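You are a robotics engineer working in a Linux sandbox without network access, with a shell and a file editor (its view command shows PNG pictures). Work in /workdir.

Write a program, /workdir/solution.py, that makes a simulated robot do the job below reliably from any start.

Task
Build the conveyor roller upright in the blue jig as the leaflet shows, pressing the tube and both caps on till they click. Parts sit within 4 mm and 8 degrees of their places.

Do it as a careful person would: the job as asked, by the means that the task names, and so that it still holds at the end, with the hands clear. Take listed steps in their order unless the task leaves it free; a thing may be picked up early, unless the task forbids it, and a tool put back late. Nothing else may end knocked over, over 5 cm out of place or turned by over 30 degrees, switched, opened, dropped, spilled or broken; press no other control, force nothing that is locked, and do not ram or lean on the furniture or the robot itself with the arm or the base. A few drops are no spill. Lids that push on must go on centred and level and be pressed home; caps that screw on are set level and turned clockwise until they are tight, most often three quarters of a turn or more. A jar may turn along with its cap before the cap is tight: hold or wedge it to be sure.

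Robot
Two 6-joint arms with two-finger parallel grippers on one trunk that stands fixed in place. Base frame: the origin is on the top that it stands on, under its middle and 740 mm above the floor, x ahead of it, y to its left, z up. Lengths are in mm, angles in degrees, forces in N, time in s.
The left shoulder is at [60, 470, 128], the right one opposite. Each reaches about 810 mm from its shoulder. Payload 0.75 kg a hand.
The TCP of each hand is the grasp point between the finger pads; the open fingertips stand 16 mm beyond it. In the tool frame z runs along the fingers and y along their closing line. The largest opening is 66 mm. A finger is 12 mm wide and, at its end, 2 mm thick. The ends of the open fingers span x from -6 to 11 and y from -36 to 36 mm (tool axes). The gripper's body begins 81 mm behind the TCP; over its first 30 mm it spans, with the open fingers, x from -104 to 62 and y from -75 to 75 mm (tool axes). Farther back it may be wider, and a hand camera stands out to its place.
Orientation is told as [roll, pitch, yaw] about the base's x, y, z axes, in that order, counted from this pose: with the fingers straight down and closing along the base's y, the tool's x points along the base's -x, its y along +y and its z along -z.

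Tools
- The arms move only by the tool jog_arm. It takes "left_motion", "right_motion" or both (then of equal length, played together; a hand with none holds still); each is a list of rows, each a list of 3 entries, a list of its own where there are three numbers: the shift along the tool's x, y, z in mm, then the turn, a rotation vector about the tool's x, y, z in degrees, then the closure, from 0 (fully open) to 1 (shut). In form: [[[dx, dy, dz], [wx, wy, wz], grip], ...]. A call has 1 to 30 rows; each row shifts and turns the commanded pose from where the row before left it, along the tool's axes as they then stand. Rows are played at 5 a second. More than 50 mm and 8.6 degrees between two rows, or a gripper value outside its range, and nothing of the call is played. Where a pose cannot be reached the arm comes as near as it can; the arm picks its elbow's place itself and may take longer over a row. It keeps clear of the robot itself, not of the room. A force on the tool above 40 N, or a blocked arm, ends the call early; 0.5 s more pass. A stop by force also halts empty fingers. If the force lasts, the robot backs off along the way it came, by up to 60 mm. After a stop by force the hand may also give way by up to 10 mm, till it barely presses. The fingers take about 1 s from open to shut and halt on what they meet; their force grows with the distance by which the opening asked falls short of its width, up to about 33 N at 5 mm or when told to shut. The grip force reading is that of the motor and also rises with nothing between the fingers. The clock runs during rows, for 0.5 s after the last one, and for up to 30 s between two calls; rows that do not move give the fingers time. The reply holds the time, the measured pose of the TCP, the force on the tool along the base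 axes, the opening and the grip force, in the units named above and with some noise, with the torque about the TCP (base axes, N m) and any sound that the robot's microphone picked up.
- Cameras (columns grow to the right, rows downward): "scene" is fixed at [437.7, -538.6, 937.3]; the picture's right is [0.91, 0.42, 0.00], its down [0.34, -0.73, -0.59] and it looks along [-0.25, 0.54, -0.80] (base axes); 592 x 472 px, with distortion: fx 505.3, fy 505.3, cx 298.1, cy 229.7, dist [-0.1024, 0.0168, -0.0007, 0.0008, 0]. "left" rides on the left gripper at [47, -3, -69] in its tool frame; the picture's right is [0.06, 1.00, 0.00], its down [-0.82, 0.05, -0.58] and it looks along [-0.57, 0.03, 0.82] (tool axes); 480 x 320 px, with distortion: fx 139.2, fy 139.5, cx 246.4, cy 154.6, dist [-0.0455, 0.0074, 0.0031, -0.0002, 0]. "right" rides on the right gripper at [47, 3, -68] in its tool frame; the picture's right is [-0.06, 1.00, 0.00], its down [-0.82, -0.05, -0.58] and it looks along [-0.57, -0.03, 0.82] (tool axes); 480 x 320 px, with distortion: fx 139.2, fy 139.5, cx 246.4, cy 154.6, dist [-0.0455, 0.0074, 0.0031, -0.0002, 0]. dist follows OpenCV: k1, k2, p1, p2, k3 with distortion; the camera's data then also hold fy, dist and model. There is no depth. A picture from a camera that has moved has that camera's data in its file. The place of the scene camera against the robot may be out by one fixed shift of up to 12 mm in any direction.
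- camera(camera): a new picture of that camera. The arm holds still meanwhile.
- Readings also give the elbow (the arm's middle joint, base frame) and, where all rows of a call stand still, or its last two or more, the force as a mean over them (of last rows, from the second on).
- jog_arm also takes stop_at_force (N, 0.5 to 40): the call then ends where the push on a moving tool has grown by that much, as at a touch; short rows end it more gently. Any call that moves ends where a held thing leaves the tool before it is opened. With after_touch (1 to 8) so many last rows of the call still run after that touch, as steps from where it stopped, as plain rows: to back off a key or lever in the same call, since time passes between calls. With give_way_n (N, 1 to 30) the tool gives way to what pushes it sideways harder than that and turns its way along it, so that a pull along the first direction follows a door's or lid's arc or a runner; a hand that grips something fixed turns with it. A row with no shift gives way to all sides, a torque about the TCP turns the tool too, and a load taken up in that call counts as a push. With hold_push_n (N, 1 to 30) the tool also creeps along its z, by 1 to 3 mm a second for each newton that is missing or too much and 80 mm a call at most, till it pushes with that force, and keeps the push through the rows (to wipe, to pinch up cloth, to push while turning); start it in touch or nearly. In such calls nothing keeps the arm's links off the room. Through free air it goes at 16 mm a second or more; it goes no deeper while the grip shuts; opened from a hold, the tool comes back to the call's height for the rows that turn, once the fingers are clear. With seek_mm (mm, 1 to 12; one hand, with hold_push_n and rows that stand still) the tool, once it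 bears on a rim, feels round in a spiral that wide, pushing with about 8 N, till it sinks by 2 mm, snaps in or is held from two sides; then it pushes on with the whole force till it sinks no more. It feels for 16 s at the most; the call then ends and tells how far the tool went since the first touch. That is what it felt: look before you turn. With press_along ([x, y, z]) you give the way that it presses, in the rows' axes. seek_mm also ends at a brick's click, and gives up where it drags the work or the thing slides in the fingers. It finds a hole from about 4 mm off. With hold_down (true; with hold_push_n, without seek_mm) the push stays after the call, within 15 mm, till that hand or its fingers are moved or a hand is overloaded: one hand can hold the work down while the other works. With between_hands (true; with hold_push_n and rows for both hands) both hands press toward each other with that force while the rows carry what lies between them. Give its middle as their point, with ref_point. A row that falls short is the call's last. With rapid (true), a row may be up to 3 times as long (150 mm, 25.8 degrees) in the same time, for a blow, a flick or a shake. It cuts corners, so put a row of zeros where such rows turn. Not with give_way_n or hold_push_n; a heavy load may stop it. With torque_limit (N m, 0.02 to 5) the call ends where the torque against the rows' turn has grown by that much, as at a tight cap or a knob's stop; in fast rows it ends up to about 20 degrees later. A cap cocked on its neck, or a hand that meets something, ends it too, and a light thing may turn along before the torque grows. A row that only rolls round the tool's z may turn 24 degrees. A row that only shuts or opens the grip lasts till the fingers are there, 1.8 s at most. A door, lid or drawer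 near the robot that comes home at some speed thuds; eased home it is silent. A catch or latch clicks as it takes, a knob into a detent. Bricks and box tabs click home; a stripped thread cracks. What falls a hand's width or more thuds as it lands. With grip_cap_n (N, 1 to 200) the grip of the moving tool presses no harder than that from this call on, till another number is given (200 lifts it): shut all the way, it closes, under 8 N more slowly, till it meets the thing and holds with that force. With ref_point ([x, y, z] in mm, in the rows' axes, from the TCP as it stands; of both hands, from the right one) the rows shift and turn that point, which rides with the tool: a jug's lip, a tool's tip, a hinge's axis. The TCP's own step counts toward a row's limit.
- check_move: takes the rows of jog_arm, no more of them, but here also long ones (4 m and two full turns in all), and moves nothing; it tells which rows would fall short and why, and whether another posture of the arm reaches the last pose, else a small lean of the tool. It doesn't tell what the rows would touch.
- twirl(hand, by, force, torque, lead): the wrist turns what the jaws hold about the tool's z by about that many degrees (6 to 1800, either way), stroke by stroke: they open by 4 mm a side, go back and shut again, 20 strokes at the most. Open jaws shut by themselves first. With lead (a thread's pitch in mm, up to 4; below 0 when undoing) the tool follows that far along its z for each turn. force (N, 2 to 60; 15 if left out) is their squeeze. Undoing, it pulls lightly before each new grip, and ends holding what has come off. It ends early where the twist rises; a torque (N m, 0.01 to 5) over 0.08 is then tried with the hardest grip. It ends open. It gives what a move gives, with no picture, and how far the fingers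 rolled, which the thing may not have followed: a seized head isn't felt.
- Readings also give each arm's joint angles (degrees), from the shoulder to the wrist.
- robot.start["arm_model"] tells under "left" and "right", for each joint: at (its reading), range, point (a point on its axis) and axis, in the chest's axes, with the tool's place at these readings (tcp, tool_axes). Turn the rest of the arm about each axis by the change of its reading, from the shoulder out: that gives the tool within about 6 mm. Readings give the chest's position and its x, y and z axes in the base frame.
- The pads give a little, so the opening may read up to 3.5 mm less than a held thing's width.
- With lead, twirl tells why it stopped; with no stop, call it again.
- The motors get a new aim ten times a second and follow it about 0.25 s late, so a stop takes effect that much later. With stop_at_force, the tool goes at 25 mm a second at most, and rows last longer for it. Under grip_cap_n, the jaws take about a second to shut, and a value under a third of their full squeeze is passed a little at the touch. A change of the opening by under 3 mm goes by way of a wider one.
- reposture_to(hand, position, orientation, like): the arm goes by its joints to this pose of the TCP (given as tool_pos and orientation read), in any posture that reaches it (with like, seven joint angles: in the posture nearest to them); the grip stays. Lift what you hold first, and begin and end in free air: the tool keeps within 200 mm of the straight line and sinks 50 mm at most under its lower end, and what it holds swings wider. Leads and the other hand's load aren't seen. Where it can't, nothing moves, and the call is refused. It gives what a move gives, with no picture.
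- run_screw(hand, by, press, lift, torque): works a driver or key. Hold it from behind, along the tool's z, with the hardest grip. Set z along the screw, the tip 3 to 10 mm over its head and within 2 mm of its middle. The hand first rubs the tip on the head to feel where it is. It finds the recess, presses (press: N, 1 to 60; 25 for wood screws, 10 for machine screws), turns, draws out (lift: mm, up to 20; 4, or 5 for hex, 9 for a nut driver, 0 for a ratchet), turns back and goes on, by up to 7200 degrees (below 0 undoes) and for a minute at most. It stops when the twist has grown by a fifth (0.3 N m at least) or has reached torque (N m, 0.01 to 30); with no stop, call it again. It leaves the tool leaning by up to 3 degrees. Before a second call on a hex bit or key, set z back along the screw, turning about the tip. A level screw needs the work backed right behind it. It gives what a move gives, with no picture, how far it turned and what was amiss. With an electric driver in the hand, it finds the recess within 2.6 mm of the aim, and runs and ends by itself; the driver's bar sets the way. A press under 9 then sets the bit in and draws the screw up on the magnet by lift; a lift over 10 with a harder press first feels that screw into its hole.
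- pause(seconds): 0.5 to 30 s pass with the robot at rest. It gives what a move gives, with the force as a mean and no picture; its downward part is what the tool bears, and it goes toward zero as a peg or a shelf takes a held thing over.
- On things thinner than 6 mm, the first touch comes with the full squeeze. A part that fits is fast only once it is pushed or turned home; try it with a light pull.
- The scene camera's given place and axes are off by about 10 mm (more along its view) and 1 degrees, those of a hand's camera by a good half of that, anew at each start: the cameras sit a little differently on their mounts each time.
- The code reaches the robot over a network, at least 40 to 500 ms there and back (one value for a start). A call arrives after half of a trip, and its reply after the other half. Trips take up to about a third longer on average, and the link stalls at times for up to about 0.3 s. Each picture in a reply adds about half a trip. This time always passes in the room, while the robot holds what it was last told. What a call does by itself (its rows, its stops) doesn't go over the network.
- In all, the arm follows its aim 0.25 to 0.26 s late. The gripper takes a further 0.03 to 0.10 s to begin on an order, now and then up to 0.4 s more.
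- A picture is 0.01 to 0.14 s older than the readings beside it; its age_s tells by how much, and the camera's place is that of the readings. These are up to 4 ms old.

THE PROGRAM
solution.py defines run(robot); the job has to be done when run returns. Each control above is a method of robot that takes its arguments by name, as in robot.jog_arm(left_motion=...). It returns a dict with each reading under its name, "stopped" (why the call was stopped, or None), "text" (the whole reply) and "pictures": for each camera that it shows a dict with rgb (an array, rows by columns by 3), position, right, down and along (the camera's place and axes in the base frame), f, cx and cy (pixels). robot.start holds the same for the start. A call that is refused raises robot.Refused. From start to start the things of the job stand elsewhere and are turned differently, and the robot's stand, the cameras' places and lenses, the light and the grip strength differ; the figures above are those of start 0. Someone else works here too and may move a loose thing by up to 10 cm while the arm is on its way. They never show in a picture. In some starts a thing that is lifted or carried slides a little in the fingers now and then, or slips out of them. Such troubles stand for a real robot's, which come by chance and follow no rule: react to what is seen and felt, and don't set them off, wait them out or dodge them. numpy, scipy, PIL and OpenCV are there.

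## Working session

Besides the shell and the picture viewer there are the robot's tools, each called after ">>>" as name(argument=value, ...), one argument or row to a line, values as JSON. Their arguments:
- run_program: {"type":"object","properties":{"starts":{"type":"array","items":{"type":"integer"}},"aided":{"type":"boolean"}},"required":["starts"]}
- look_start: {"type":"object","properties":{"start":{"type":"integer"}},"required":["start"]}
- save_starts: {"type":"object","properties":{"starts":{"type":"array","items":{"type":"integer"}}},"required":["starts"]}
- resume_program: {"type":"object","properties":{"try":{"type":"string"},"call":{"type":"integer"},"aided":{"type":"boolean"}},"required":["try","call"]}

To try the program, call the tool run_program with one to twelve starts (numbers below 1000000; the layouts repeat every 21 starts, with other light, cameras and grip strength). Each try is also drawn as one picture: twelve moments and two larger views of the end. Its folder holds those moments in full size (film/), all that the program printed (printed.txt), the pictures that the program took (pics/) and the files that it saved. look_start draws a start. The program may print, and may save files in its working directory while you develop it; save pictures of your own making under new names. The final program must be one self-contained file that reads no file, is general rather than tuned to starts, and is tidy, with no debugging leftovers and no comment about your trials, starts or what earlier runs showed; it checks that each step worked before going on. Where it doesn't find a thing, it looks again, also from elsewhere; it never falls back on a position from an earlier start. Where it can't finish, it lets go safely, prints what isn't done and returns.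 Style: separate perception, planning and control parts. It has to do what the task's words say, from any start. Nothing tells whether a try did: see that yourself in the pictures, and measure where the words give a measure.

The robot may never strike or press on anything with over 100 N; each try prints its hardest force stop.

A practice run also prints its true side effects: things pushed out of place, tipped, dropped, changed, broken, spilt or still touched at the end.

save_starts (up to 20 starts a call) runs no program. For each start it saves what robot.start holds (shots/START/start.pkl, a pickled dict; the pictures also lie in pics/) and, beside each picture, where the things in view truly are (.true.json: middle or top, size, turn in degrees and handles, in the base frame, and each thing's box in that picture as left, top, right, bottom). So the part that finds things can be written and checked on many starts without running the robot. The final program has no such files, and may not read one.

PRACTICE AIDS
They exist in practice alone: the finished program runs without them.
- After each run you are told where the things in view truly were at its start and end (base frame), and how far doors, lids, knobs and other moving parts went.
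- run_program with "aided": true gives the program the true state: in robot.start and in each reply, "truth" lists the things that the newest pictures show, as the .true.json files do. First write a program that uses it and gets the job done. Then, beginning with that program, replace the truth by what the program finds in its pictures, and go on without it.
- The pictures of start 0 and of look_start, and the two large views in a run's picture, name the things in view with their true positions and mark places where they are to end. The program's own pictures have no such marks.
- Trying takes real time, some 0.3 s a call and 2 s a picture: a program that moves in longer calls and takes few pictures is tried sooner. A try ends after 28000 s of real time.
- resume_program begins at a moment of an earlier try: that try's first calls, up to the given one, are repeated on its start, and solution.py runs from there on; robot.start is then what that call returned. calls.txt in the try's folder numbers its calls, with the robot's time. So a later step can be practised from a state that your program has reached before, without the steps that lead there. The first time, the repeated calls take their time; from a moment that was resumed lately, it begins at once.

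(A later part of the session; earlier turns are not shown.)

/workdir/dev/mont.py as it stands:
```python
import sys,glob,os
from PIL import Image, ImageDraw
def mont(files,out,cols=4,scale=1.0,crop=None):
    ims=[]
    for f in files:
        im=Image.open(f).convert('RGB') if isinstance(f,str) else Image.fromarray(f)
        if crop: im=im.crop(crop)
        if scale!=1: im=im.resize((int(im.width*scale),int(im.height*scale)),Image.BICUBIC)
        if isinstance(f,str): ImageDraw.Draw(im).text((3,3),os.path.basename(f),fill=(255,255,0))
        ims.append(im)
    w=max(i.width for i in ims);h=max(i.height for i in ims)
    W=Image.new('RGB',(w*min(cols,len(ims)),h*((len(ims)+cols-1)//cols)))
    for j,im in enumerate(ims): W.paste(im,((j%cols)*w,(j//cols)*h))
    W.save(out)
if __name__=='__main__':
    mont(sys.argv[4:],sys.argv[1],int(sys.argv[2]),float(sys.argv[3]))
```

```bash
cd /workdir/runs; sed -n '/deliver tube/,/fetch red/p' 012_start0/debug.txt | cut -c1-230 | grep -v "follow"
```

```text
== deliver tube right real 265 truth ([184.0, -149.0, 96.0], 1)
 - line_up ([69.0, 63.0, 278.0], 1)
  pic28 load True (array([ 0. , -0. , -0.1, -0. , -0.1,  0. ]), 69, 149) H [36.5 -0.3 81.3] slant 24.8 truth ([69.0, 64.0, 278.0], 1)
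  pic28 target True d [ 1.4  0.6 -1.8] yaw 0.9 dskew [ 0.1 -0.1  0.1] own [ 0.1  0.1 -0.  -0.1  0.1  0. ] sup [75 91 66] [16 47  9] skew [ 0.8 -0.1 -4.1] base [75.4 38.5 -1.8]
      line_up t187.5 c136 p [ 70.3  63.1 298.1] err [  0.5   3.4 -10.2] [-1.3  0.2  0.1] F [ 1.4 15.5  4.1] w 49.7 foot [ 69.7  62.1 209. ]
  pic29 load True (array([-0.1, -0.1,  0.2, -0.1,  0.1,  0. ]), 70, 149) H [36.5 -0.3 81.5] slant 24.9 truth ([70.0, 65.0, 259.0], 1)
  pic29 target True d [-0.2  0.1  0.1] yaw 0.0 dskew [-0. -0.  0.] own [ 0.  0.  0. -0. -0.  0.] sup [80 72 66] [15 44 18] skew [ 0.8 -0.1 -4.1] base [75.2 38.6 -1.7]
 - thread ([70.0, 65.0, 259.0], 1)
      thread t189.4 c138 p [ 75.5  36.4 311.4] err [-0.1 -0.6  2.8] [ 0.4 -0.3  0.1] F [ 0.5 12.3  3.3] w 49.7 foot [ 75.8  38.2 222.2]
  pic30 load True (array([-0.1, -0. ,  0.1, -0. ,  0.1,  0. ]), 75, 149) H [36.5 -0.3 81.5] slant 25.0 truth ([76.0, 40.0, 270.0], 1)
  pic30 target True d [-0.3 -0.1 -0.3] yaw -0.3 dskew [ 0.1 -0.   0.2] own [-0.   0.   0.   0.1  0.   0. ] sup [35 80 80] [17 15 55] skew [ 0.9 -0.1 -3.9] base [74.9 38.4 -2. ]
      lower t191.1 c140 p [ 75.   37.1 306.2] err [-0.3  0.3 -1.2] [ 0.2 -0.  -0.2] F [ 0.2  2.  -1.3] w 49.7 foot [ 74.9  38.7 216.9]
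      lower t192.0 c141 p [ 75.1  37.4 303.4] err [-0.2  0.6  0.1] [-0.  -0.1 -0.2] F [ 0.5 11.   1.4] w 49.7 foot [ 75.1  38.7 214.1]
      lower t192.9 c142 p [ 76.4  36.3 300.2] err [ 1.1 -0.5  0.9] [ 0.3 -0.2  0.3] F [ 0.8 12.4  2.4] w 49.7 foot [ 76.5  38.1 210.9]
      settle t193.9 c143 p [ 74.4  37.3 298.2] err [-0.9  0.5 -0.1] [-0.1 -0.2 -0.1] F [-1.  -7.2 -5.4] w 49.7 foot [ 74.5  38.5 208.9]
      lower t194.8 c144 p [ 75.5  37.2 294.7] err [ 0.2  0.4 -0.2] [-0.2  0.1 -0.2] F [ 1.  13.   1.3] w 49.7 foot [ 75.2  38.3 205.4]
      lower t195.9 c145 p [ 75.8  36.7 293.7] err [ 0.5 -0.1  2.1] [ 0.2 -0.1  0.1] F [ 1.6 12.1  1.7] w 49.7 foot [ 75.8  38.3 204.4]
      lower t196.8 c146 p [ 75.3  36.9 289.1] err [0.  0.1 0.8] [-0.  -0.2  0.1] F [ 1.9 12.1  2.3] w 49.7 foot [ 75.4  38.2 199.8]
      lower t197.7 c147 p [ 75.3  37.7 279.8] err [0.2 0.5 2. ] [-0.  -0.3  0.2] F [ 0.7 12.3  1.2] w 49.7 foot [ 75.5  39.1 190.5]
      lower t198.6 c148 p [ 76.3  36.8 266.5] err [ 1.2 -0.4  0. ] [0.  0.  0.2] F [ 0.4 11.5  2. ] w 49.7 foot [ 76.1  38.2 177.2]
      lower t199.6 c149 p [ 76.   38.1 257.5] err [0.9 0.9 2.3] [ 0.3 -0.2 -0. ] F [ 2.5 10.7  0.6] w 49.7 foot [ 76.1  39.9 168.2]
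      lower t200.5 c150 p [ 75.6  37.3 242.6] err [ 0.5  0.1 -1.2] [-0.2 -0.1 -0.2] F [ 0.9 11.8  0.3] w 49.7 foot [ 75.6  38.3 153.3]
      lower t201.5 c151 p [ 75.1  35.7 232.1] err [ 0.  -1.5 -0.4] [-0.1 -0.1 -0.1] F [ 0.8 11.5 -0.9] w 49.7 foot [ 75.1  36.9 142.8]
      lower t202.5 c152 p [ 74.5  37.  221.5] err [-0.6 -0.2  0.3] [-0.1  0.   0.3] F [0.7 1.1 0. ] w 49.7 foot [ 74.3  38.3 132.2]
      lower t203.4 c153 p [ 74.6  37.2 211. ] err [-0.5  0.   1.1] [-0.  -0.1  0.1] F [ 0.1  4.8 -0.6] w 49.7 foot [ 74.5  38.5 121.7]
      lower t204.3 c154 p [ 74.8  37.1 197. ] err [-0.3 -0.1 -1.6] [-0.1  0.1 -0.1] F [-0.7 -0.4 -1.6] w 49.7 foot [ 74.5  38.4 107.7]
      lower t205.2 c155 p [ 75.4  36.8 186.5] err [ 0.3 -0.4 -0.8] [-0.1 -0.  -0.3] F [-0.5  0.7 -0.1] w 49.7 foot [75.2 37.9 97.2]
  pic31 load True (array([ 0. ,  0.1, -0.2,  0.2, -0.3, -0.1]), 61, 149) (array([ 0.1,  0.1, -0.2,  0.2, -0.3, -0.1]), 63, 149) H [36.1 -0.4 81.5] slant 24.7 truth ([75.0, 40.0, 145.0], 1)
  pic31 target True d [ 1.3 -1.   3.9] yaw 0.1 dskew [ 0.2  0.6 -0.1] own [-0.  -0.   0.  -0.  -0.1 -0. ] sup [53 71 69] [30 52 56] skew [ 1.1  0.4 -4. ] base [76.1 37.4  1.9]
      lower t207.1 c157 p [ 76.   36.3 183.4] err [-0.4 -0.1 -0.6] [-0.2 -0.   0. ] F [ 1.   8.4 -2. ] w 49.7 foot [75.8 37.2 94.3]
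      lower t208.0 c158 p [ 76.3  36.6 179.2] err [-0.1  0.2 -0.7] [0.1 0.2 0.2] F [-0.6  5.6 -0.8] w 49.7 foot [75.7 37.9 90.1]
      lower t209.0 c159 p [ 76.2  36.1 175.2] err [-0.2 -0.3 -1.3] [ 0.1  0.2 -0.2] F [ 0.5  3.9 -0.8] w 49.7 foot [75.6 37.4 86.1]
      lower t210.0 c160 p [ 76.3  37.7 175.3] err [-0.1  1.3  2.3] [ 0.7 -0.1  0.1] F [ 0.2 -0.5 -1.3] w 49.7 foot [76.1 39.9 86.2]
 - push_home ([76.0, 41.0, 134.0], 1)
      lower t210.9 c161 p [ 76.4  37.4 170.1] err [ 0.1 -0.3 -0.9] [-0.2 -0.  -0.1] F [ 0.9 -0.2 -1. ] w 49.7 foot [76.3 39.3 81. ]
      push_home t211.8 c162 p [ 76.2  37.4 167.2] err [-0.1 -0.3 -0.9] [ 0.   0.  -0.1] F [ 0.9  4.4 -0.1] w 49.7 foot [76.  39.6 78.1]
      push_home t212.7 c163 p [ 76.   38.  167.6] err [-0.3  0.3  1.5] [ 0.2  0.  -0. ] F [-1.  -4.5 -2.7] w 49.7 foot [75.7 40.5 78.5]
   !! jog_arm call 164 t 213.7 stopped None heard snap
      push_home t213.7 c164 p [ 75.7  38.5 165.8] err [-0.6  0.8  1.7] [ 0.5  0.1 -0.2] F [0.1 0.9 7.5] w 49.7 foot [75.4 41.4 76.7]
      push_home t214.6 c165 p [ 75.6  38.4 165.1] err [-0.7  0.7  3. ] [ 0.5  0.2 -0.2] F [-0.7  0.6  8.4] w 49.7 foot [75.1 41.3 76. ]
 - let_go ([75.0, 42.0, 124.0], 1)
      relax t215.5 c166 p [ 75.6  38.4 165.2] err [0.  0.  0.1] [ 0.1  0.  -0. ] F [-0.7 -2.4 -6.2] w 49.7 foot [75.1 41.5 76.1]
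   grip 66.0 -> 65.5 0.0
      rise t218.8 c168 p [ 75.   38.6 257. ] err [ 0.1 -0.1 10. ] [ 1.3 -0.1  0. ] F [-0.5 -8.2 -4.2] w 65.5
== inspect tube right real 323 truth ([75.0, 41.0, 124.0], 0)
  pic32 target True d [-0.5  0.4  0.6] yaw 0.0 dskew [-0.1  0.   0.1] own [ 0.  -0.   0.   0.  -0.  -0.  -0.1 -0.  -4.2] sup [46 74  0 90] [ 15  67   0 116] skew [ 1.   0.5 -3.8] base [75.7 37.8  2.5]
== fetch yellow cap right real 325 truth ([143.0, 116.0, 14.0], 0)
  plan ('left', 7.4, array([144.5, 120.7,  35.1,  30. ,  -5. ]), None, 0) pose [141.3 118.8   0. ] [0. 0. 1.]
   grip 66.0 -> 66.1 0.0
  pic33 target True d [ 0.3 -2.5  3.4] yaw -0.0 dskew [ 1.3 -1.5  0.1] own [] sup [69] [225] skew [-0.5 -1.2 -5.9] base [137.8 115.    3.4]
 - grasp None
      grasp t242.7 c179 p [142.6 115.5  55.8] err [ 1.5 -1.3 -0.4] [-0.1 -0.3  0.4] F [ 0.5 -1.   3.6] w 66.1
  pic34 target True d [ 1.3 -0.1  0. ] yaw 0.0 dskew [ 0.4 -0.4 -0. ] own [] sup [82] [228] skew [-0.2 -1.6 -5.9] base [139.2 114.8   3.4]
      lower t244.0 c181 p [143.5 116.8  46.7] err [ 1.1  0.1 -0.4] [-0.1 -0.2  0.3] F [-0.4 -1.3  3.1] w 66.1
      lower t244.9 c182 p [143.1 117.2  38. ] err [ 0.7  0.5 -0.5] [ 0.2 -0.1 -0. ] F [ 0.5 -1.5  3.7] w 66.1
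  pic35 target True d [ 0.6 -0.3  0.3] yaw 0.0 dskew [ 0.2 -0.   0.1] own [] sup [86] [227] skew [ 0.  -1.6 -5.8] base [139.8 114.5   3.7]
      relax t246.2 c184 p [143.1 117.5  37.5] err [ 0.   0.3 -0.5] [ 0.   0.1 -0. ] F [ 0.3  0.5 -0.8] w 66.1
   grip 0 -> 34.3 33.4
      fetch t248.8 c186 p [143.5 116.9  44.1] err [ 0.1 -0.5 -1.6] [0.1 0.2 0.3] F [-0.7 -0.2 -5.2] w 34.3 foot [139.7 114.8  10.3]
      fetch t250.4 c187 p [144.  117.6  83. ] err [0.6 0.2 0.3] [-0.2 -0.2 -0.1] F [ 1.1 -0.9 -5.5] w 34.3 foot [140.4 115.3  49.2]
  pic36 load True (array([-0.4, -0. ,  0.2, -0.1, -0. , -0. ]), 88, 201) H [ 1.   0.  34.3] slant -4.9 truth ([144.0, 116.0, 59.0], 0)
== deliver yellow cap left real 352 truth ([144.0, 116.0, 59.0], 0)
 - line_up ([117.0, 28.0, 240.0], 2)
  pic37 load True (array([-0.1,  0. ,  0.3,  0.5, -1. ,  0. ]), 82, 200) H [ 0.5 -0.1 34.5] slant -5.9 truth ([117.0, 28.0, 240.0], 2)
  pic37 target True d [-3.6  1.7  3.5] yaw 5.0 dskew [-0.3  0.3  0.1] own [-0.1  0.1  0.   0.   0.   0.  -0.1 -0.3 -0. ] sup [56 95  0 98] [46 64  0 88] skew [-1.2 -0.3 -5.8] base [71.3 42.9  3.5]
      line_up t257.9 c192 p [117.8  29.2 255.6] err [ 0.1 -1.6 -3.2] [ 0.6  0.4 -0.5] F [  1.9 -12.4   4.4] w 34.3 foot [113.7  30.7 221.4]
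  pic38 load True (array([ 0. , -0. ,  0.1,  0.5,  0.2,  0.1]), 81, 199) H [ 0.6 -0.4 34.6] slant -5.7 truth ([116.0, 29.0, 231.0], 1)
  pic38 target True d [ 0.5 -0.5  0.1] yaw 0.1 dskew [ 0. -0.  0.] own [-0.  -0.   0.1  0.   0.   0.  -0.  -0.  -0.1] sup [ 62  98   0 100] [45 63  0 83] skew [-1.2 -0.3 -5.7] base [71.8 42.4  3.6]
 - thread ([116.0, 29.0, 231.0], 1)
      thread t260.2 c194 p [ 75.1  41.7 259.6] err [-0.7 -0.   0.5] [-0.2 -0.1  0.2] F [  0.9 -11.6   4.1] w 34.3 foot [ 71.3  42.8 225.2]
  pic39 load True (array([ 0. ,  0. , -0.2, -0.2,  0.5, -0. ]), 79, 200) H [ 0.9 -0.3 34.5] slant -5.2 truth ([74.0, 41.0, 235.0], 1)
  pic39 target True d [-0.1  0.1 -0.2] yaw -0.0 dskew [ 0.2  0.3 -0. ] own [ 0.  -0.1 -0.   0.   0.   0.   0.  -0.1 -0. ] sup [46  0  0 67] [45  0  0 79] skew [-0.4  3.3 -5.8] base [69.9 42.9  4.3]
  pic39 target True d [-1.9  0.4  0.7] yaw -8.3 dskew [ 0.6  3.7 -0. ] own [-0. -0. -0.  0.  0.  0. -0. -0. -0.] sup [41  0  0 98] [39  0  0 62] skew [-0.4  3.3 -5.8] base [69.9 42.9  4.3]
      lower t261.9 c196 p [ 72.5  42.5 255.8] err [-1.3  0.3  0.7] [0.  0.1 0.2] F [  1.4 -10.9   3.1] w 34.3 foot [ 68.6  43.6 221.5]
      lower t262.9 c197 p [ 73.7  43.  249.1] err [-0.1  0.8 -1.6] [-0.  -0.1  0.1] F [  0.2 -10.9   3.9] w 34.3 foot [ 69.9  44.1 214.8]
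      lower t263.9 c198 p [ 74.5  42.4 245.1] err [ 0.7  0.2 -0.9] [-0.   0.2 -0. ] F [ 0.2 -1.4  2.4] w 34.3 foot [ 70.6  43.5 210.9]
      lower t264.8 c199 p [ 75.   41.9 241.5] err [ 1.2 -0.3 -1.3] [ 0.2  0.2 -0. ] F [ 0.1 -6.2  4.6] w 34.3 foot [ 71.1  43.1 207.3]
      lower t265.7 c200 p [ 73.8  41.8 239.6] err [ 0.  -0.4 -0.1] [ 0.1 -0.  -0.1] F [  1.2 -11.1   3.7] w 34.3 foot [ 70.   43.  205.3]
      lower t266.6 c201 p [ 73.6  42.4 233. ] err [0.8 0.4 0.9] [ 0.1 -0.  -0. ] F [  0.2 -10.3   3.3] w 34.3 foot [ 69.8  43.6 198.7]
      lower t267.6 c202 p [ 72.8  42.2 229.3] err [0.  0.2 4.8] [-0.6  0.  -0.1] F [ 0.3 -9.2  7.5] w 34.3 foot [ 69.  43. 195.]
 - feel_in ([74.0, 41.0, 205.0], 5)
      relax t268.5 c203 p [ 72.7  42.1 229.1] err [-0.1 -0.1 -0.2] [-0.2 -0.   0. ] F [ 0.4 -4.   2.5] w 34.3 foot [ 68.9  42.7 194.8]
   !! jog_arm call 204 t 273.2 stopped stopped in row 3 (left hand): it sank and bears again, or is held from two sides; the commanded pose is now the measured one heard snap
   !!extra jog_arm {'the left tool went since the first touch': [1.9, 0.3, -29.7], 'stopped in row 3 (left hand)': 'it sank and bears again, or is held from two sides; the commanded pose is now the measured one'}
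PRINT Trying again: the arm stopped: stopped in row 3 (left hand): it sank and bears again, or is held from two sides; the commanded pose is now the measured one.
      relax t277.8 c208 p [ 74.6  40.8 198.2] err [0.3 0.  0.1] [0.  0.6 0. ] F [ 1.7 -2.2 -0.2] w 33.9 foot [ 70.4  41.1 164. ]
      rise t278.9 c209 p [ 74.6  42.6 235.7] err [ 0.   1.8 -2.5] [0.1 0.7 0. ] F [-0.1  8.7 -9.4] w 33.9 foot [ 70.   42.9 201.5]
== deliver yellow cap left real 396 truth ([75.0, 41.0, 212.0], 0)
   !! jog_arm call 211 t 282.4 stopped None heard pop
 - line_up ([102.0, 25.0, 263.0], 13)
  pic40 load True (array([ 1.2, -0.2, -1.3,  0.3,  2.3,  0. ]), 56, 203) (array([-1.2, -0. ,  1.3,  0.3, 15.6,  0. ]), 78, 200) H [ 6.6 -0.4 35.4] slant 10.4 truth ([102.0, 25.0, 263.0], 13)
  pic40 target False d [-2.9  0.6 -0.5] yaw 1.8 dskew [ 0.2 -0.4  0.1] own [-0.3 -0.3  0.   0.   0.   0.   0.3  0.1 -0. ] sup [56  9  0 17] [62 43  0 81] skew [-0.4  0.4 -5.8] base [71.8 42.4  3.6]
  pic40 target False d [-11.3   3.    1.7] yaw 1.6 dskew [0.3 1.5 0.1] own [-0.6 -1.   0.   0.   0.   0.   0.4  0.4 -0. ] sup [45 15  0 14] [61 63  0 88] skew [-0.4  0.4 -5.8] base [71.8 42.4  3.6]
PRINT Trying again: the camera doesn't show what was expected.
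      relax t285.6 c214 p [103.9  24.4 285.8] err [-0.8 -0.5 -0.6] [ 0.1  0.1 -0.2] F [-5.1  9.9 -7.2] w 33.9 foot [ 95.9  27.3 250.8]
   !! jog_arm call 215 t 286.7 stopped None heard pop, thud
      rise t286.7 c215 p [108.3  20.7 316.5] err [ 4.4 -3.7 -9.3] [ 1.1 -0.2  0.6] F [-2.4 12.  -9. ] w 33.9 foot [100.4  24.2 281.5]
== deliver yellow cap left real 412 truth ([105.0, 21.0, 293.0], 13)
 - line_up ([74.0, 3.0, 246.0], 3)
  pic41 load True (array([ 0.3, -0. , -0.5, -0.6,  0.1,  0.1]), 84, 198) H [ 7.  -0.1 34.9] slant 10.5 truth ([74.0, 2.0, 245.0], 2)
  pic41 target True d [ 0.8 -0.6 -0.9] yaw -3.2 dskew [-1.2  0.2 -0. ] own [-0.   0.3  0.   0.   0.   0.   0.1 -0.  -0. ] sup [61 98  0 97] [36 64  0 88] skew [-1.5  0.6 -5.8] base [72.6 41.9  2.6]
      line_up t294.8 c220 p [ 74.3   1.9 256.9] err [ 1.  -0.6 -2.4] [ 0.5 -0.2 -0.1] F [  0.1 -11.    4. ] w 33.9 foot [ 74.5   2.7 221.3]
  pic42 load True (array([-0. ,  0. ,  0. , -0.2, -0. ,  0. ]), 84, 199) H [ 7.  -0.  34.9] slant 10.5 truth ([76.0, 1.0, 233.0], 2)
  pic42 target True d [-0.2 -0.4 -0.1] yaw -0.2 dskew [ 0.  -0.1  0. ] own [-0.  0.  0.  0.  0.  0.  0.  0.  0.] sup [70 92  0 92] [37 64  0 88] skew [-1.5  0.4 -5.8] base [72.4 41.5  2.6]
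 - thread ([76.0, 1.0, 233.0], 2)
      thread t296.9 c222 p [ 73.5  42.4 261. ] err [0.3 1.2 1.8] [-0.5  0.  -0. ] F [ 0.8 -9.3  3.9] w 33.9 foot [ 73.5  42.6 225.4]
  pic43 load True (array([ 0.3,  0. , -0.5, -0.5,  0.9,  0.1]), 82, 200) H [ 7.7  0.2 34.3] slant 11.4 truth ([76.0, 41.0, 236.0], 1)
  pic43 target True d [-0.4  0.2  0.1] yaw -0.3 dskew [-0.   0.2  0. ] own [ 0.1  0.1  0.  -0.2 -0.1 -0.   0.1  0.2  0. ] sup [83  0 72 89] [65  0 36 93] skew [-1.5  0.7 -5.8] base [71.9 41.7  2.7]
      lower t298.4 c224 p [ 73.5  41.4 257.8] err [0.2 0.5 0.5] [ 0.1 -0.   0.2] F [ 0.5 -9.1  3.3] w 33.9 foot [ 73.5  42.2 222.7]
      lower t299.3 c225 p [ 72.9  40.7 252.8] err [-0.4 -0.2 -0.8] [-0.1  0.2 -0.1] F [-0.2 -6.1  3.2] w 33.9 foot [ 72.7  41.4 217.7]
      lower t300.2 c226 p [ 73.1  40.7 249.8] err [-0.2 -0.2 -0.1] [-0.1  0.2 -0.1] F [-0.8 -5.3  2.6] w 33.9 foot [ 72.9  41.4 214.7]
      lower t301.2 c227 p [ 74.4  40.7 246.7] err [ 1.1 -0.2 -0.4] [-0.  -0.3  0.3] F [ 0.5 -5.7  2.9] w 33.9 foot [ 74.5  41.4 211.6]
      lower t302.2 c228 p [ 73.5  40.6 242.8] err [ 0.2 -0.3 -1.5] [ 0.1 -0.1 -0.1] F [ 0.1 -6.6  2.8] w 33.9 foot [ 73.5  41.4 207.7]
      lower t303.1 c229 p [ 74.2  41.1 241.6] err [0.9 0.2 0. ] [ 0.2 -0.  -0. ] F [ 0.8 -9.1  1.6] w 33.9 foot [ 74.2  42.  206.5]
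      lower t304.0 c230 p [ 73.6  41.  240. ] err [0.3 0.1 1.1] [-0.2 -0.  -0. ] F [ 1.2 -9.   2.9] w 33.9 foot [ 73.6  41.6 204.9]
      lower t304.9 c231 p [ 72.9  40.1 232.2] err [ 0.4 -0.4  0.3] [-0.3 -0.2 -0.1] F [ 0.5 -0.2  2.6] w 33.9 foot [ 73.   40.7 197.1]
      lower t305.9 c232 p [ 72.3  41.5 222.2] err [-0.2  1.  -1.6] [0.1 0.2 0.1] F [-0.6 -1.8  1.9] w 33.9 foot [ 72.2  42.3 187.1]
  pic44 load True (array([ 0., -0., -0.,  0.,  0., -0.]), 80, 200) H [ 7.7  0.2 34.3] slant 11.4 truth ([74.0, 40.0, 198.0], 0)
  pic44 target True d [ 0.2  0.1 -0.3] yaw -0.1 dskew [ 0.   0.1 -0.1] own [ 0.  0.  0. -0.  0. -0.  0.  0.  0.] sup [79  0 82 85] [67  0 40 78] skew [-1.5  0.8 -5.8] base [72.1 41.8  2.4]
      lower t307.4 c234 p [ 73.4  41.3 219.7] err [0.7 0.8 0.3] [ 0.2 -0.2  0. ] F [ 0.1 -4.8  2.3] w 33.9 foot [ 73.4  42.2 184.6]
      lower t308.3 c235 p [ 73.   40.8 216.1] err [ 0.3  0.3 -0.4] [ 0.  -0.1 -0.1] F [ 1.  -3.9  1.9] w 33.9 foot [ 73.   41.6 181. ]
      lower t309.2 c236 p [ 72.   40.4 214.3] err [-0.7 -0.1  0.8] [-0.   0.3  0. ] F [-0.5 -3.6  3.2] w 33.9 foot [ 71.8  41.1 179.2]
      lower t310.1 c237 p [ 73.3  40.2 211.4] err [ 0.6 -0.3  0.6] [-0.2 -0.2 -0.1] F [-0.3 -4.7  2.8] w 33.9 foot [ 73.4  40.9 176.3]
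      lower t311.1 c238 p [ 72.9  40.7 208.3] err [0.2 0.2 0.1] [-0.1 -0.1  0. ] F [ 0.1 -1.2  2.7] w 33.9 foot [ 72.9  41.4 173.2]
      lower t312.0 c239 p [ 72.9  40.6 204.4] err [ 0.2  0.1 -1.1] [0.2 0.2 0. ] F [ 0.1 -0.8  3.5] w 33.9 foot [ 72.7  41.5 169.3]
 - push_home ([75.0, 39.0, 180.0], 0)
      push_home t312.9 c240 p [ 73.1  40.4 201.5] err [ 0.2 -0.2 -0.9] [0.1 0.1 0.1] F [ 0.1 -5.6  2.8] w 33.9 foot [ 72.8  41.3 166.4]
 - let_go ([75.0, 39.0, 177.0], 0)
      relax t313.8 c241 p [ 73.1  40.5 201.4] err [ 0.   0.1 -0.1] [0. 0. 0.] F [ 0.2  2.7 -2.2] w 33.9 foot [ 72.8  41.4 166.3]
   grip 66.0 -> 66.1 0.2
      rise t316.9 c243 p [ 73.6  40.2 246.2] err [ 0.4 -0.2 -0.8] [ 0.2 -0.   0.2] F [-0.8  7.7 -4.4] w 66.1
== inspect yellow cap left real 457 truth ([75.0, 39.0, 176.0], 0)
  pic45 target True d [-0.1  0.   0.4] yaw -0.0 dskew [-0.1 -0.1  0. ] own [ 0.  -0.1  0.  -0.1 -0.  -0.   0.  -0.1 -0.   0.1  0.3 -0.5] sup [82 70 72 86 82] [ 64  58  40  45 203] skew [-1.6  0.7 -5.8] base [72.1 41.9  2.7]
== fetch red cap left real 458 truth ([94.0, -254.0, 10.0], 0)
```

```bash
cd /workdir/runs; f() { grep -v "^      " $1/debug.txt | grep -v " load True\|grip " | cut -c1-260; }; f 012_start1 | sed -n '/deliver pulley/,/fetch tube/p'; echo; f 012_start13 | grep -v "^ -\|^  plan" | sed -n '9,$p'; cd 012_start1; ls ov_02[0-4]*; python ../../dev/mont.py /tmp/m.png 4 0.7 ov_020_T1.jpg ov_021_T1.jpg ov_022_T1.jpg ov_028_T1.jpg ov_029_T1.jpg ov_032_T1.jpg ov_035_T1.jpg ov_045_T1.jpg
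```

```text
== deliver pulley left real 222 truth ([162.0, 352.0, 69.0], 0)
 - line_up ([253.0, 164.0, 252.0], 1)
  pic23 target False d [ 3.  -3.8  0.8] yaw 0.3 dskew [ 0.1 -0.9 -0. ] own [0.3 0.2 0. ] sup [90 29] [99 48] skew [ 0.7  1.8 -0.9] base [229.1 198.6  -1.6]
PRINT Trying again: the camera doesn't show what was expected.
== deliver pulley left real 244 truth ([253.0, 163.0, 289.0], 1)
 - line_up ([254.0, 163.0, 250.0], 1)
  pic24 target True d [ 3.9 -0.7  2.5] yaw 0.3 dskew [-0.4 -0.4 -0.2] own [-0.2  0.4  0. ] sup [90 73] [ 98 119] skew [ 0.4  1.4 -1.1] base [233.  197.8   0.9]
  pic25 target True d [-0.4 -0.3 -0. ] yaw 0.1 dskew [ 0.1 -0.  -0. ] own [-0.1  0.   0. ] sup [93 60] [ 99 119] skew [ 0.4  1.4 -1.1] base [232.6 197.5   0.8]
 - thread ([257.0, 165.0, 244.0], 0)
  pic26 target True d [0.3 0.2 0.3] yaw -0.1 dskew [0.  0.1 0.2] own [ 0. -0. -0.] sup [78  0] [83  0] skew [ 0.5  1.5 -1. ] base [232.9 197.7   1.1]
 - push_home ([237.0, 202.0, 222.0], 1)
 - let_go ([237.0, 203.0, 114.0], 0)
== inspect pulley left real 295 truth ([237.0, 201.0, 65.0], 0)
  pic27 target True d [ 0.6 -0.6 -0.1] yaw 0.1 dskew [-0.2 -0.2 -0.1] own [-0.1 -0.2  0.   0.3  0.6 -3. ] sup [68 71 66] [ 70 102 158] skew [ 0.2  1.2 -1. ] base [233.4 197.1   1. ]
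== fetch tube left real 296 truth ([89.0, 80.0, 50.0], 0)

== fetch spindle left real 55 truth ([70.0, -260.0, 104.0], 0)
  pic8 target True d [ 6.8 -2.1 -0.5] yaw 2.0 dskew [ 0.1  0.7 -0. ] own [ 0.2  0.6 -0. ] sup [56 72] [ 88 122] skew [-6.2 -1.5 -0.2] base [  82.1 -255.5   -0.5]
  pic9 target True d [ 0.6 -3.  -1.3] yaw -0.1 dskew [-0.1 -0.   0.3] own [-0.3 -0.  -0. ] sup [45 74] [ 87 123] skew [-6.3 -1.5  0.2] base [  82.7 -258.5   -1.8]
  pic9 target True d [ 0.  -1.9 -1.1] yaw 0.4 dskew [-0.8 -0.3  0. ] own [-0.  0. -0.] sup [54 73] [ 88 123] skew [-6.3 -1.5  0.2] base [  82.7 -258.5   -1.8]
  pic10 target True d [ 0.3 -0.7  0.6] yaw 0.2 dskew [-0.2 -0.1  0.2] own [-0. -0.  0.] sup [37 76] [ 90 117] skew [-6.5 -1.6  0.4] base [  83.  -259.1   -1.3]
  pic10 target True d [ 0.2 -0.5  0.5] yaw 1.4 dskew [-0.2 -0.2  0. ] own [0. 0. 0.] sup [39 77] [ 89 117] skew [-6.5 -1.6  0.4] base [  83.  -259.1   -1.3]
== deliver spindle right real 98 truth ([69.0, -260.0, 150.0], 1)
  pic12 target True d [-1.8 -1.8 -6.6] yaw 2.1 dskew [-0.7  0.3  0.1] own [] sup [80] [156] skew [-7.1 -1.6  0.2] base [126.5  39.7  -6.6]
  pic13 target True d [ 0.8 -0.3 -0.5] yaw 0.2 dskew [ 0.  0. -0.] own [] sup [88] [153] skew [-7.1 -1.6  0.2] base [127.3  39.4  -7.1]
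  pic14 target True d [-0.3  0.2 -0.1] yaw -0.1 dskew [0.  0.1 0.1] own [] sup [89] [146] skew [-7.  -1.5  0.3] base [126.9  39.6  -7.1]
== inspect spindle right real 145 truth ([124.0, 40.0, 110.0], 1)
  pic15 target True d [-0.5  0.3 -0.2] yaw 0.1 dskew [ 0.1 -0.2 -0.3] own [-0.6  0.2  1.7] sup [89 83] [153 123] skew [-6.9 -1.7 -0.1] base [126.4  39.9  -7.3]
== fetch pulley right real 146 truth ([119.0, -182.0, 23.0], 0)
  pic16 target True d [-1.  -3.2 -1.5] yaw 0.0 dskew [-0.1  1.3 -0. ] own [] sup [75] [206] skew [-6.5 -0.4 -0.1] base [ 126.5 -180.7   -1.5]
  pic17 target True d [-3.  -0.1 -0.2] yaw 0.0 dskew [ 0.3  0.2 -0.2] own [] sup [75] [204] skew [-6.2 -0.2 -0.3] base [ 123.5 -180.7   -1.7]
  pic18 target True d [-1.1  0.2 -0.1] yaw 0.0 dskew [ 0.2 -0.1 -0. ] own [] sup [75] [200] skew [-6.  -0.3 -0.4] base [ 122.4 -180.5   -1.8]
== deliver pulley right real 174 truth ([116.0, -182.0, 70.0], 1)
  pic20 target True d [-0.1  2.6 -0.9] yaw 1.1 dskew [-0.6 -0.6  0.2] own [-0.4 -0.1 -0. ] sup [83 80] [24 83] skew [-7.  -2.3  0.1] base [127.2  42.   -7.9]
  pic21 target True d [ 0.4  0.9 -0.1] yaw 0.1 dskew [-0.1 -0.1  0. ] own [0.1 0.  0. ] sup [84 77] [33 92] skew [-7.1 -2.4  0.2] base [127.6  42.9  -8. ]
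  pic22 target True d [-1.5  0.4 -0. ] yaw -0.7 dskew [ 0.2 -0.1  0.6] own [0.1 0.2 0. ] sup [93 85] [90 54] skew [-6.9 -2.4  0.8] base [126.1  43.3  -8. ]
== inspect pulley right real 234 truth ([125.0, 40.0, 65.0], 0)
  pic23 target True d [ 3.1 -0.8  0.4] yaw 0.2 dskew [ 0.4  0.1 -0.5] own [-0.1 -0.1  0.   0.1 -0.6  0. ] sup [85 71 74] [ 40 101 178] skew [-6.5 -2.4  0.3] base [129.3  42.5  -7.6]
== fetch tube right real 235 truth ([325.0, 128.0, 50.0], 0)
  pic24 target True d [-1.8  0.9 -0.8] yaw 0.0 dskew [ 0.  -0.2 -0. ] own [] sup [88] [150] skew [-1.2  0.4  2.1] base [323.2 127.2  -0.8]
  pic25 target True d [-0.2  0.9  0.9] yaw 0.0 dskew [0.  0.  0.1] own [] sup [85] [149] skew [-1.2  0.4  2.2] base [323.  128.    0.2]
  pic26 target True d [0.1 0.  0.6] yaw 0.0 dskew [ 0.1 -0.  -0. ] own [] sup [86] [150] skew [-1.1  0.4  2.1] base [323.1 128.    0.7]
== deliver tube left real 272 truth ([325.0, 128.0, 98.0], 1)
  pic28 target True d [-7.3 -2.  -1.5] yaw 0.9 dskew [ 0.7 -0.3  0.1] own [ 0.1  0.2  0.   0.1 -0.4 -0. ] sup [91 81 82] [ 49 100 155] skew [-0.5  0.3  2.2] base [121.   39.5  -1.5]
  pic29 target True d [0.3 0.6 0.1] yaw -0.1 dskew [-0.1 -0.   0.1] own [ 0.  -0.   0.   0.1 -0.  -0. ] sup [89 78 78] [ 49 100 157] skew [-0.6  0.3  2.3] base [121.3  40.1  -1.4]
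  pic30 target True d [-0.3  0.1 -0.3] yaw 0.1 dskew [-0.   0.2 -0.1] own [ 0.  0.  0. -0.  0.  0.] sup [65 80 76] [ 69  20 185] skew [-0.6  0.4  2.2] base [120.9  40.2  -1.7]
  pic31 target True d [ 1.   1.3 -0.8] yaw 0.1 dskew [0.1 0.6 0.5] own [ 0.  -0.  -0.1  0.1  0.   0. ] sup [92 50 69] [70 50 78] skew [-0.5  1.1  2.7] base [121.9  41.6  -2.5]
   !! jog_arm call 173 t 215.5 stopped None heard snap
== inspect tube left real 327 truth ([125.0, 40.0, 124.0], 0)
  pic32 target True d [-0.3 -0.5  2.1] yaw -0.1 dskew [-0.2 -0.3  0.2] own [ 0.1  0.1 -0.   0.   0.1 -0.  -0.   0.  -1.1] sup [83 87 75 90] [ 59  64  28 140] skew [-0.7  0.7  2.9] base [121.7  41.1  -0.3]
== fetch yellow cap left real 329 truth ([231.0, 207.0, 14.0], 0)
  pic33 target True d [ 0.7 -0.6  0.5] yaw -0.0 dskew [ 0.4 -0.2 -0. ] own [] sup [81] [232] skew [-0.6  0.5  2.1] base [228.2 206.9   0.5]
  pic34 target True d [0.2 1.  0.4] yaw 0.0 dskew [-0.1  0.1  0. ] own [] sup [85] [227] skew [-0.8  0.6  2.2] base [228.4 207.9   0.9]
  pic35 target True d [ 0.4 -0.1  0.2] yaw -0.0 dskew [0.  0.1 0. ] own [] sup [88] [229] skew [-0.8  0.7  2.2] base [228.8 207.8   1.1]
== deliver yellow cap left real 346 truth ([230.0, 207.0, 59.0], 0)
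  pic37 target True d [ 0.5 -0.3  1.6] yaw 0.5 dskew [ 0.3  0.1 -0. ] own [ 0.   0.1  0.   0.   0.   0.  -0.  -0.1 -0. ] sup [ 81 100   0 100] [60 64  0 88] skew [-0.7  0.7  2.1] base [121.7  39.9   0.2]
  pic38 target True d [0.  1.2 0.2] yaw 0.0 dskew [-0.   0.1 -0.1] own [ 0.1 -0.   0.   0.   0.   0.   0.1  0.  -0. ] sup [ 84 100   0  94] [57 64  0 88] skew [-0.7  0.8  2. ] base [121.8  41.1   0.5]
  pic39 target True d [-0.6  1.  -0.1] yaw -0.3 dskew [0.1 0.2 0.3] own [ 0.2  0.3  0.  -0.5 -0.4 -0.   0.2  0.3  0. ] sup [83  0 85 87] [ 55   0  41 100] skew [-0.6  1.   2.4] base [121.2  42.1   0.3]
  pic40 target True d [-0.3 -0.2 -0.3] yaw 0.0 dskew [0.1 0.  0.1] own [-0.   0.1  0.   0.1  0.   0.  -0.   0.1  0. ] sup [83  0 71 91] [62  0 42 85] skew [-0.5  1.   2.4] base [120.9  41.8   0.1]
   !! jog_arm call 223 t 266.2 stopped None heard snap
== inspect yellow cap left real 394 truth ([124.0, 40.0, 174.0], 0)
  pic41 target True d [-0.  -0.2  0.7] yaw -0.0 dskew [-0.1 -0.   0.1] own [ 0.  -0.   0.1 -0.  -0.  -0.   0.  -0.  -0.   0.1  0.2 -2.6] sup [83 84 85 86 85] [ 55  58  41  46 198] skew [-0.6  0.9  2.5] base [120.9  41.6   0.7]
== fetch red cap left real 395 truth ([221.0, -167.0, 10.0], 0)
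  pic42 target True d [-1.  -1.8 -5.3] yaw 0.0 dskew [-0.3  1.9  0. ] own [] sup [94] [52] skew [-6.7  0.2 -0.1] base [ 224.6 -167.1   -5.3]
  pic43 target True d [-2.9  3.2 -0.2] yaw 0.0 dskew [-0.7 -0.2  0.2] own [] sup [77] [53] skew [-7.5  0.1  0. ] base [ 221.7 -163.9   -5.5]
  pic44 target True d [0.7 0.4 1.4] yaw 0.0 dskew [ 0.3 -0.2  0.2] own [] sup [69] [52] skew [-7.2 -0.1  0.3] base [ 222.4 -163.6   -4.1]
== deliver red cap right real 421 truth ([219.0, -168.0, 57.0], 3)
  pic46 target True d [ 2.7 -0.7  0.4] yaw -1.3 dskew [ 0.2 -0.4 -0. ] own [-0.1  0.1  0.   0.   0.   0.  -0.2  0.4 -0.   0.2 -0.2  0. ] sup [68 66  0 38 74] [ 16  59   0  18 195] skew [-6.3 -2.   0.1] base [130.3  42.2  -7.6]
  pic47 target True d [-1.3 -0.6  0.3] yaw -0.0 dskew [-0.  -0.2  0.3] own [-0.1  0.3  0.   0.5 -0.7 -0.  -0.4  0.2 -0.  -0.1  0.3 -0. ] sup [86 62 93 26 80] [ 15  59  16  26 195] skew [-6.4 -2.2  0.4] base [129.   41.6  -7.2]
  pic48 target True d [-0.6 -0.6  0.1] yaw 0.1 dskew [-0.  -0.1  0.2] own [-0.   0.1  0.  -0.2  0.1  0.   0.2 -0.4 -0.  -0.   0.1  0. ] sup [92 62 76 65 78] [ 40  24  38  44 185] skew [-6.4 -2.2  0.6] base [128.4  41.   -7.1]
   !! jog_arm call 267 t 321.0 stopped None heard snap
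== inspect red cap right real 459 truth ([125.0, 40.0, 201.0], 0)
  pic49 target True d [ 0.3  0.1 -0.1] yaw -0.0 dskew [0.  0.1 0.1] own [-0.  -0.   0.   0.1 -0.  -0.   0.  -0.1 -0.  -0.  -0.   0.  -0.2  0.4 -2.9] sup [86  0 82 59 69 86] [ 37   0  39  44 141  52] skew [-6.4 -2.2  0.6] base [128.7  41.1  -7.2]
END real 468 cpu 22
ov_020_T1.jpg
ov_021_T1.jpg
ov_022_L1.jpg
ov_023_L1.jpg
ov_023_T1.jpg
ov_024_L1.jpg
ov_024_T1.jpgTraceback (most recent call last):
  File "/workdir/runs/012_start1/../../dev/mont.py", line 16, in <module>
    mont(sys.argv[4:],sys.argv[1],int(sys.argv[2]),float(sys.argv[3]))
    ~~~~^^^^^^^^^^^^^^^^^^^^^^^^^^^^^^^^^^^^^^^^^^^^^^^^^^^^^^^^^^^^^^
  File "/workdir/runs/012_start1/../../dev/mont.py", line 6, in mont
    im=Image.open(f).convert('RGB') if isinstance(f,str) else Image.fromarray(f)
       ~~~~~~~~~~^^^
    fp = builtins.open(filename, "rb")
FileNotFoundError: [Errno 2] No such file or directory: 'ov_022_T1.jpg'
```

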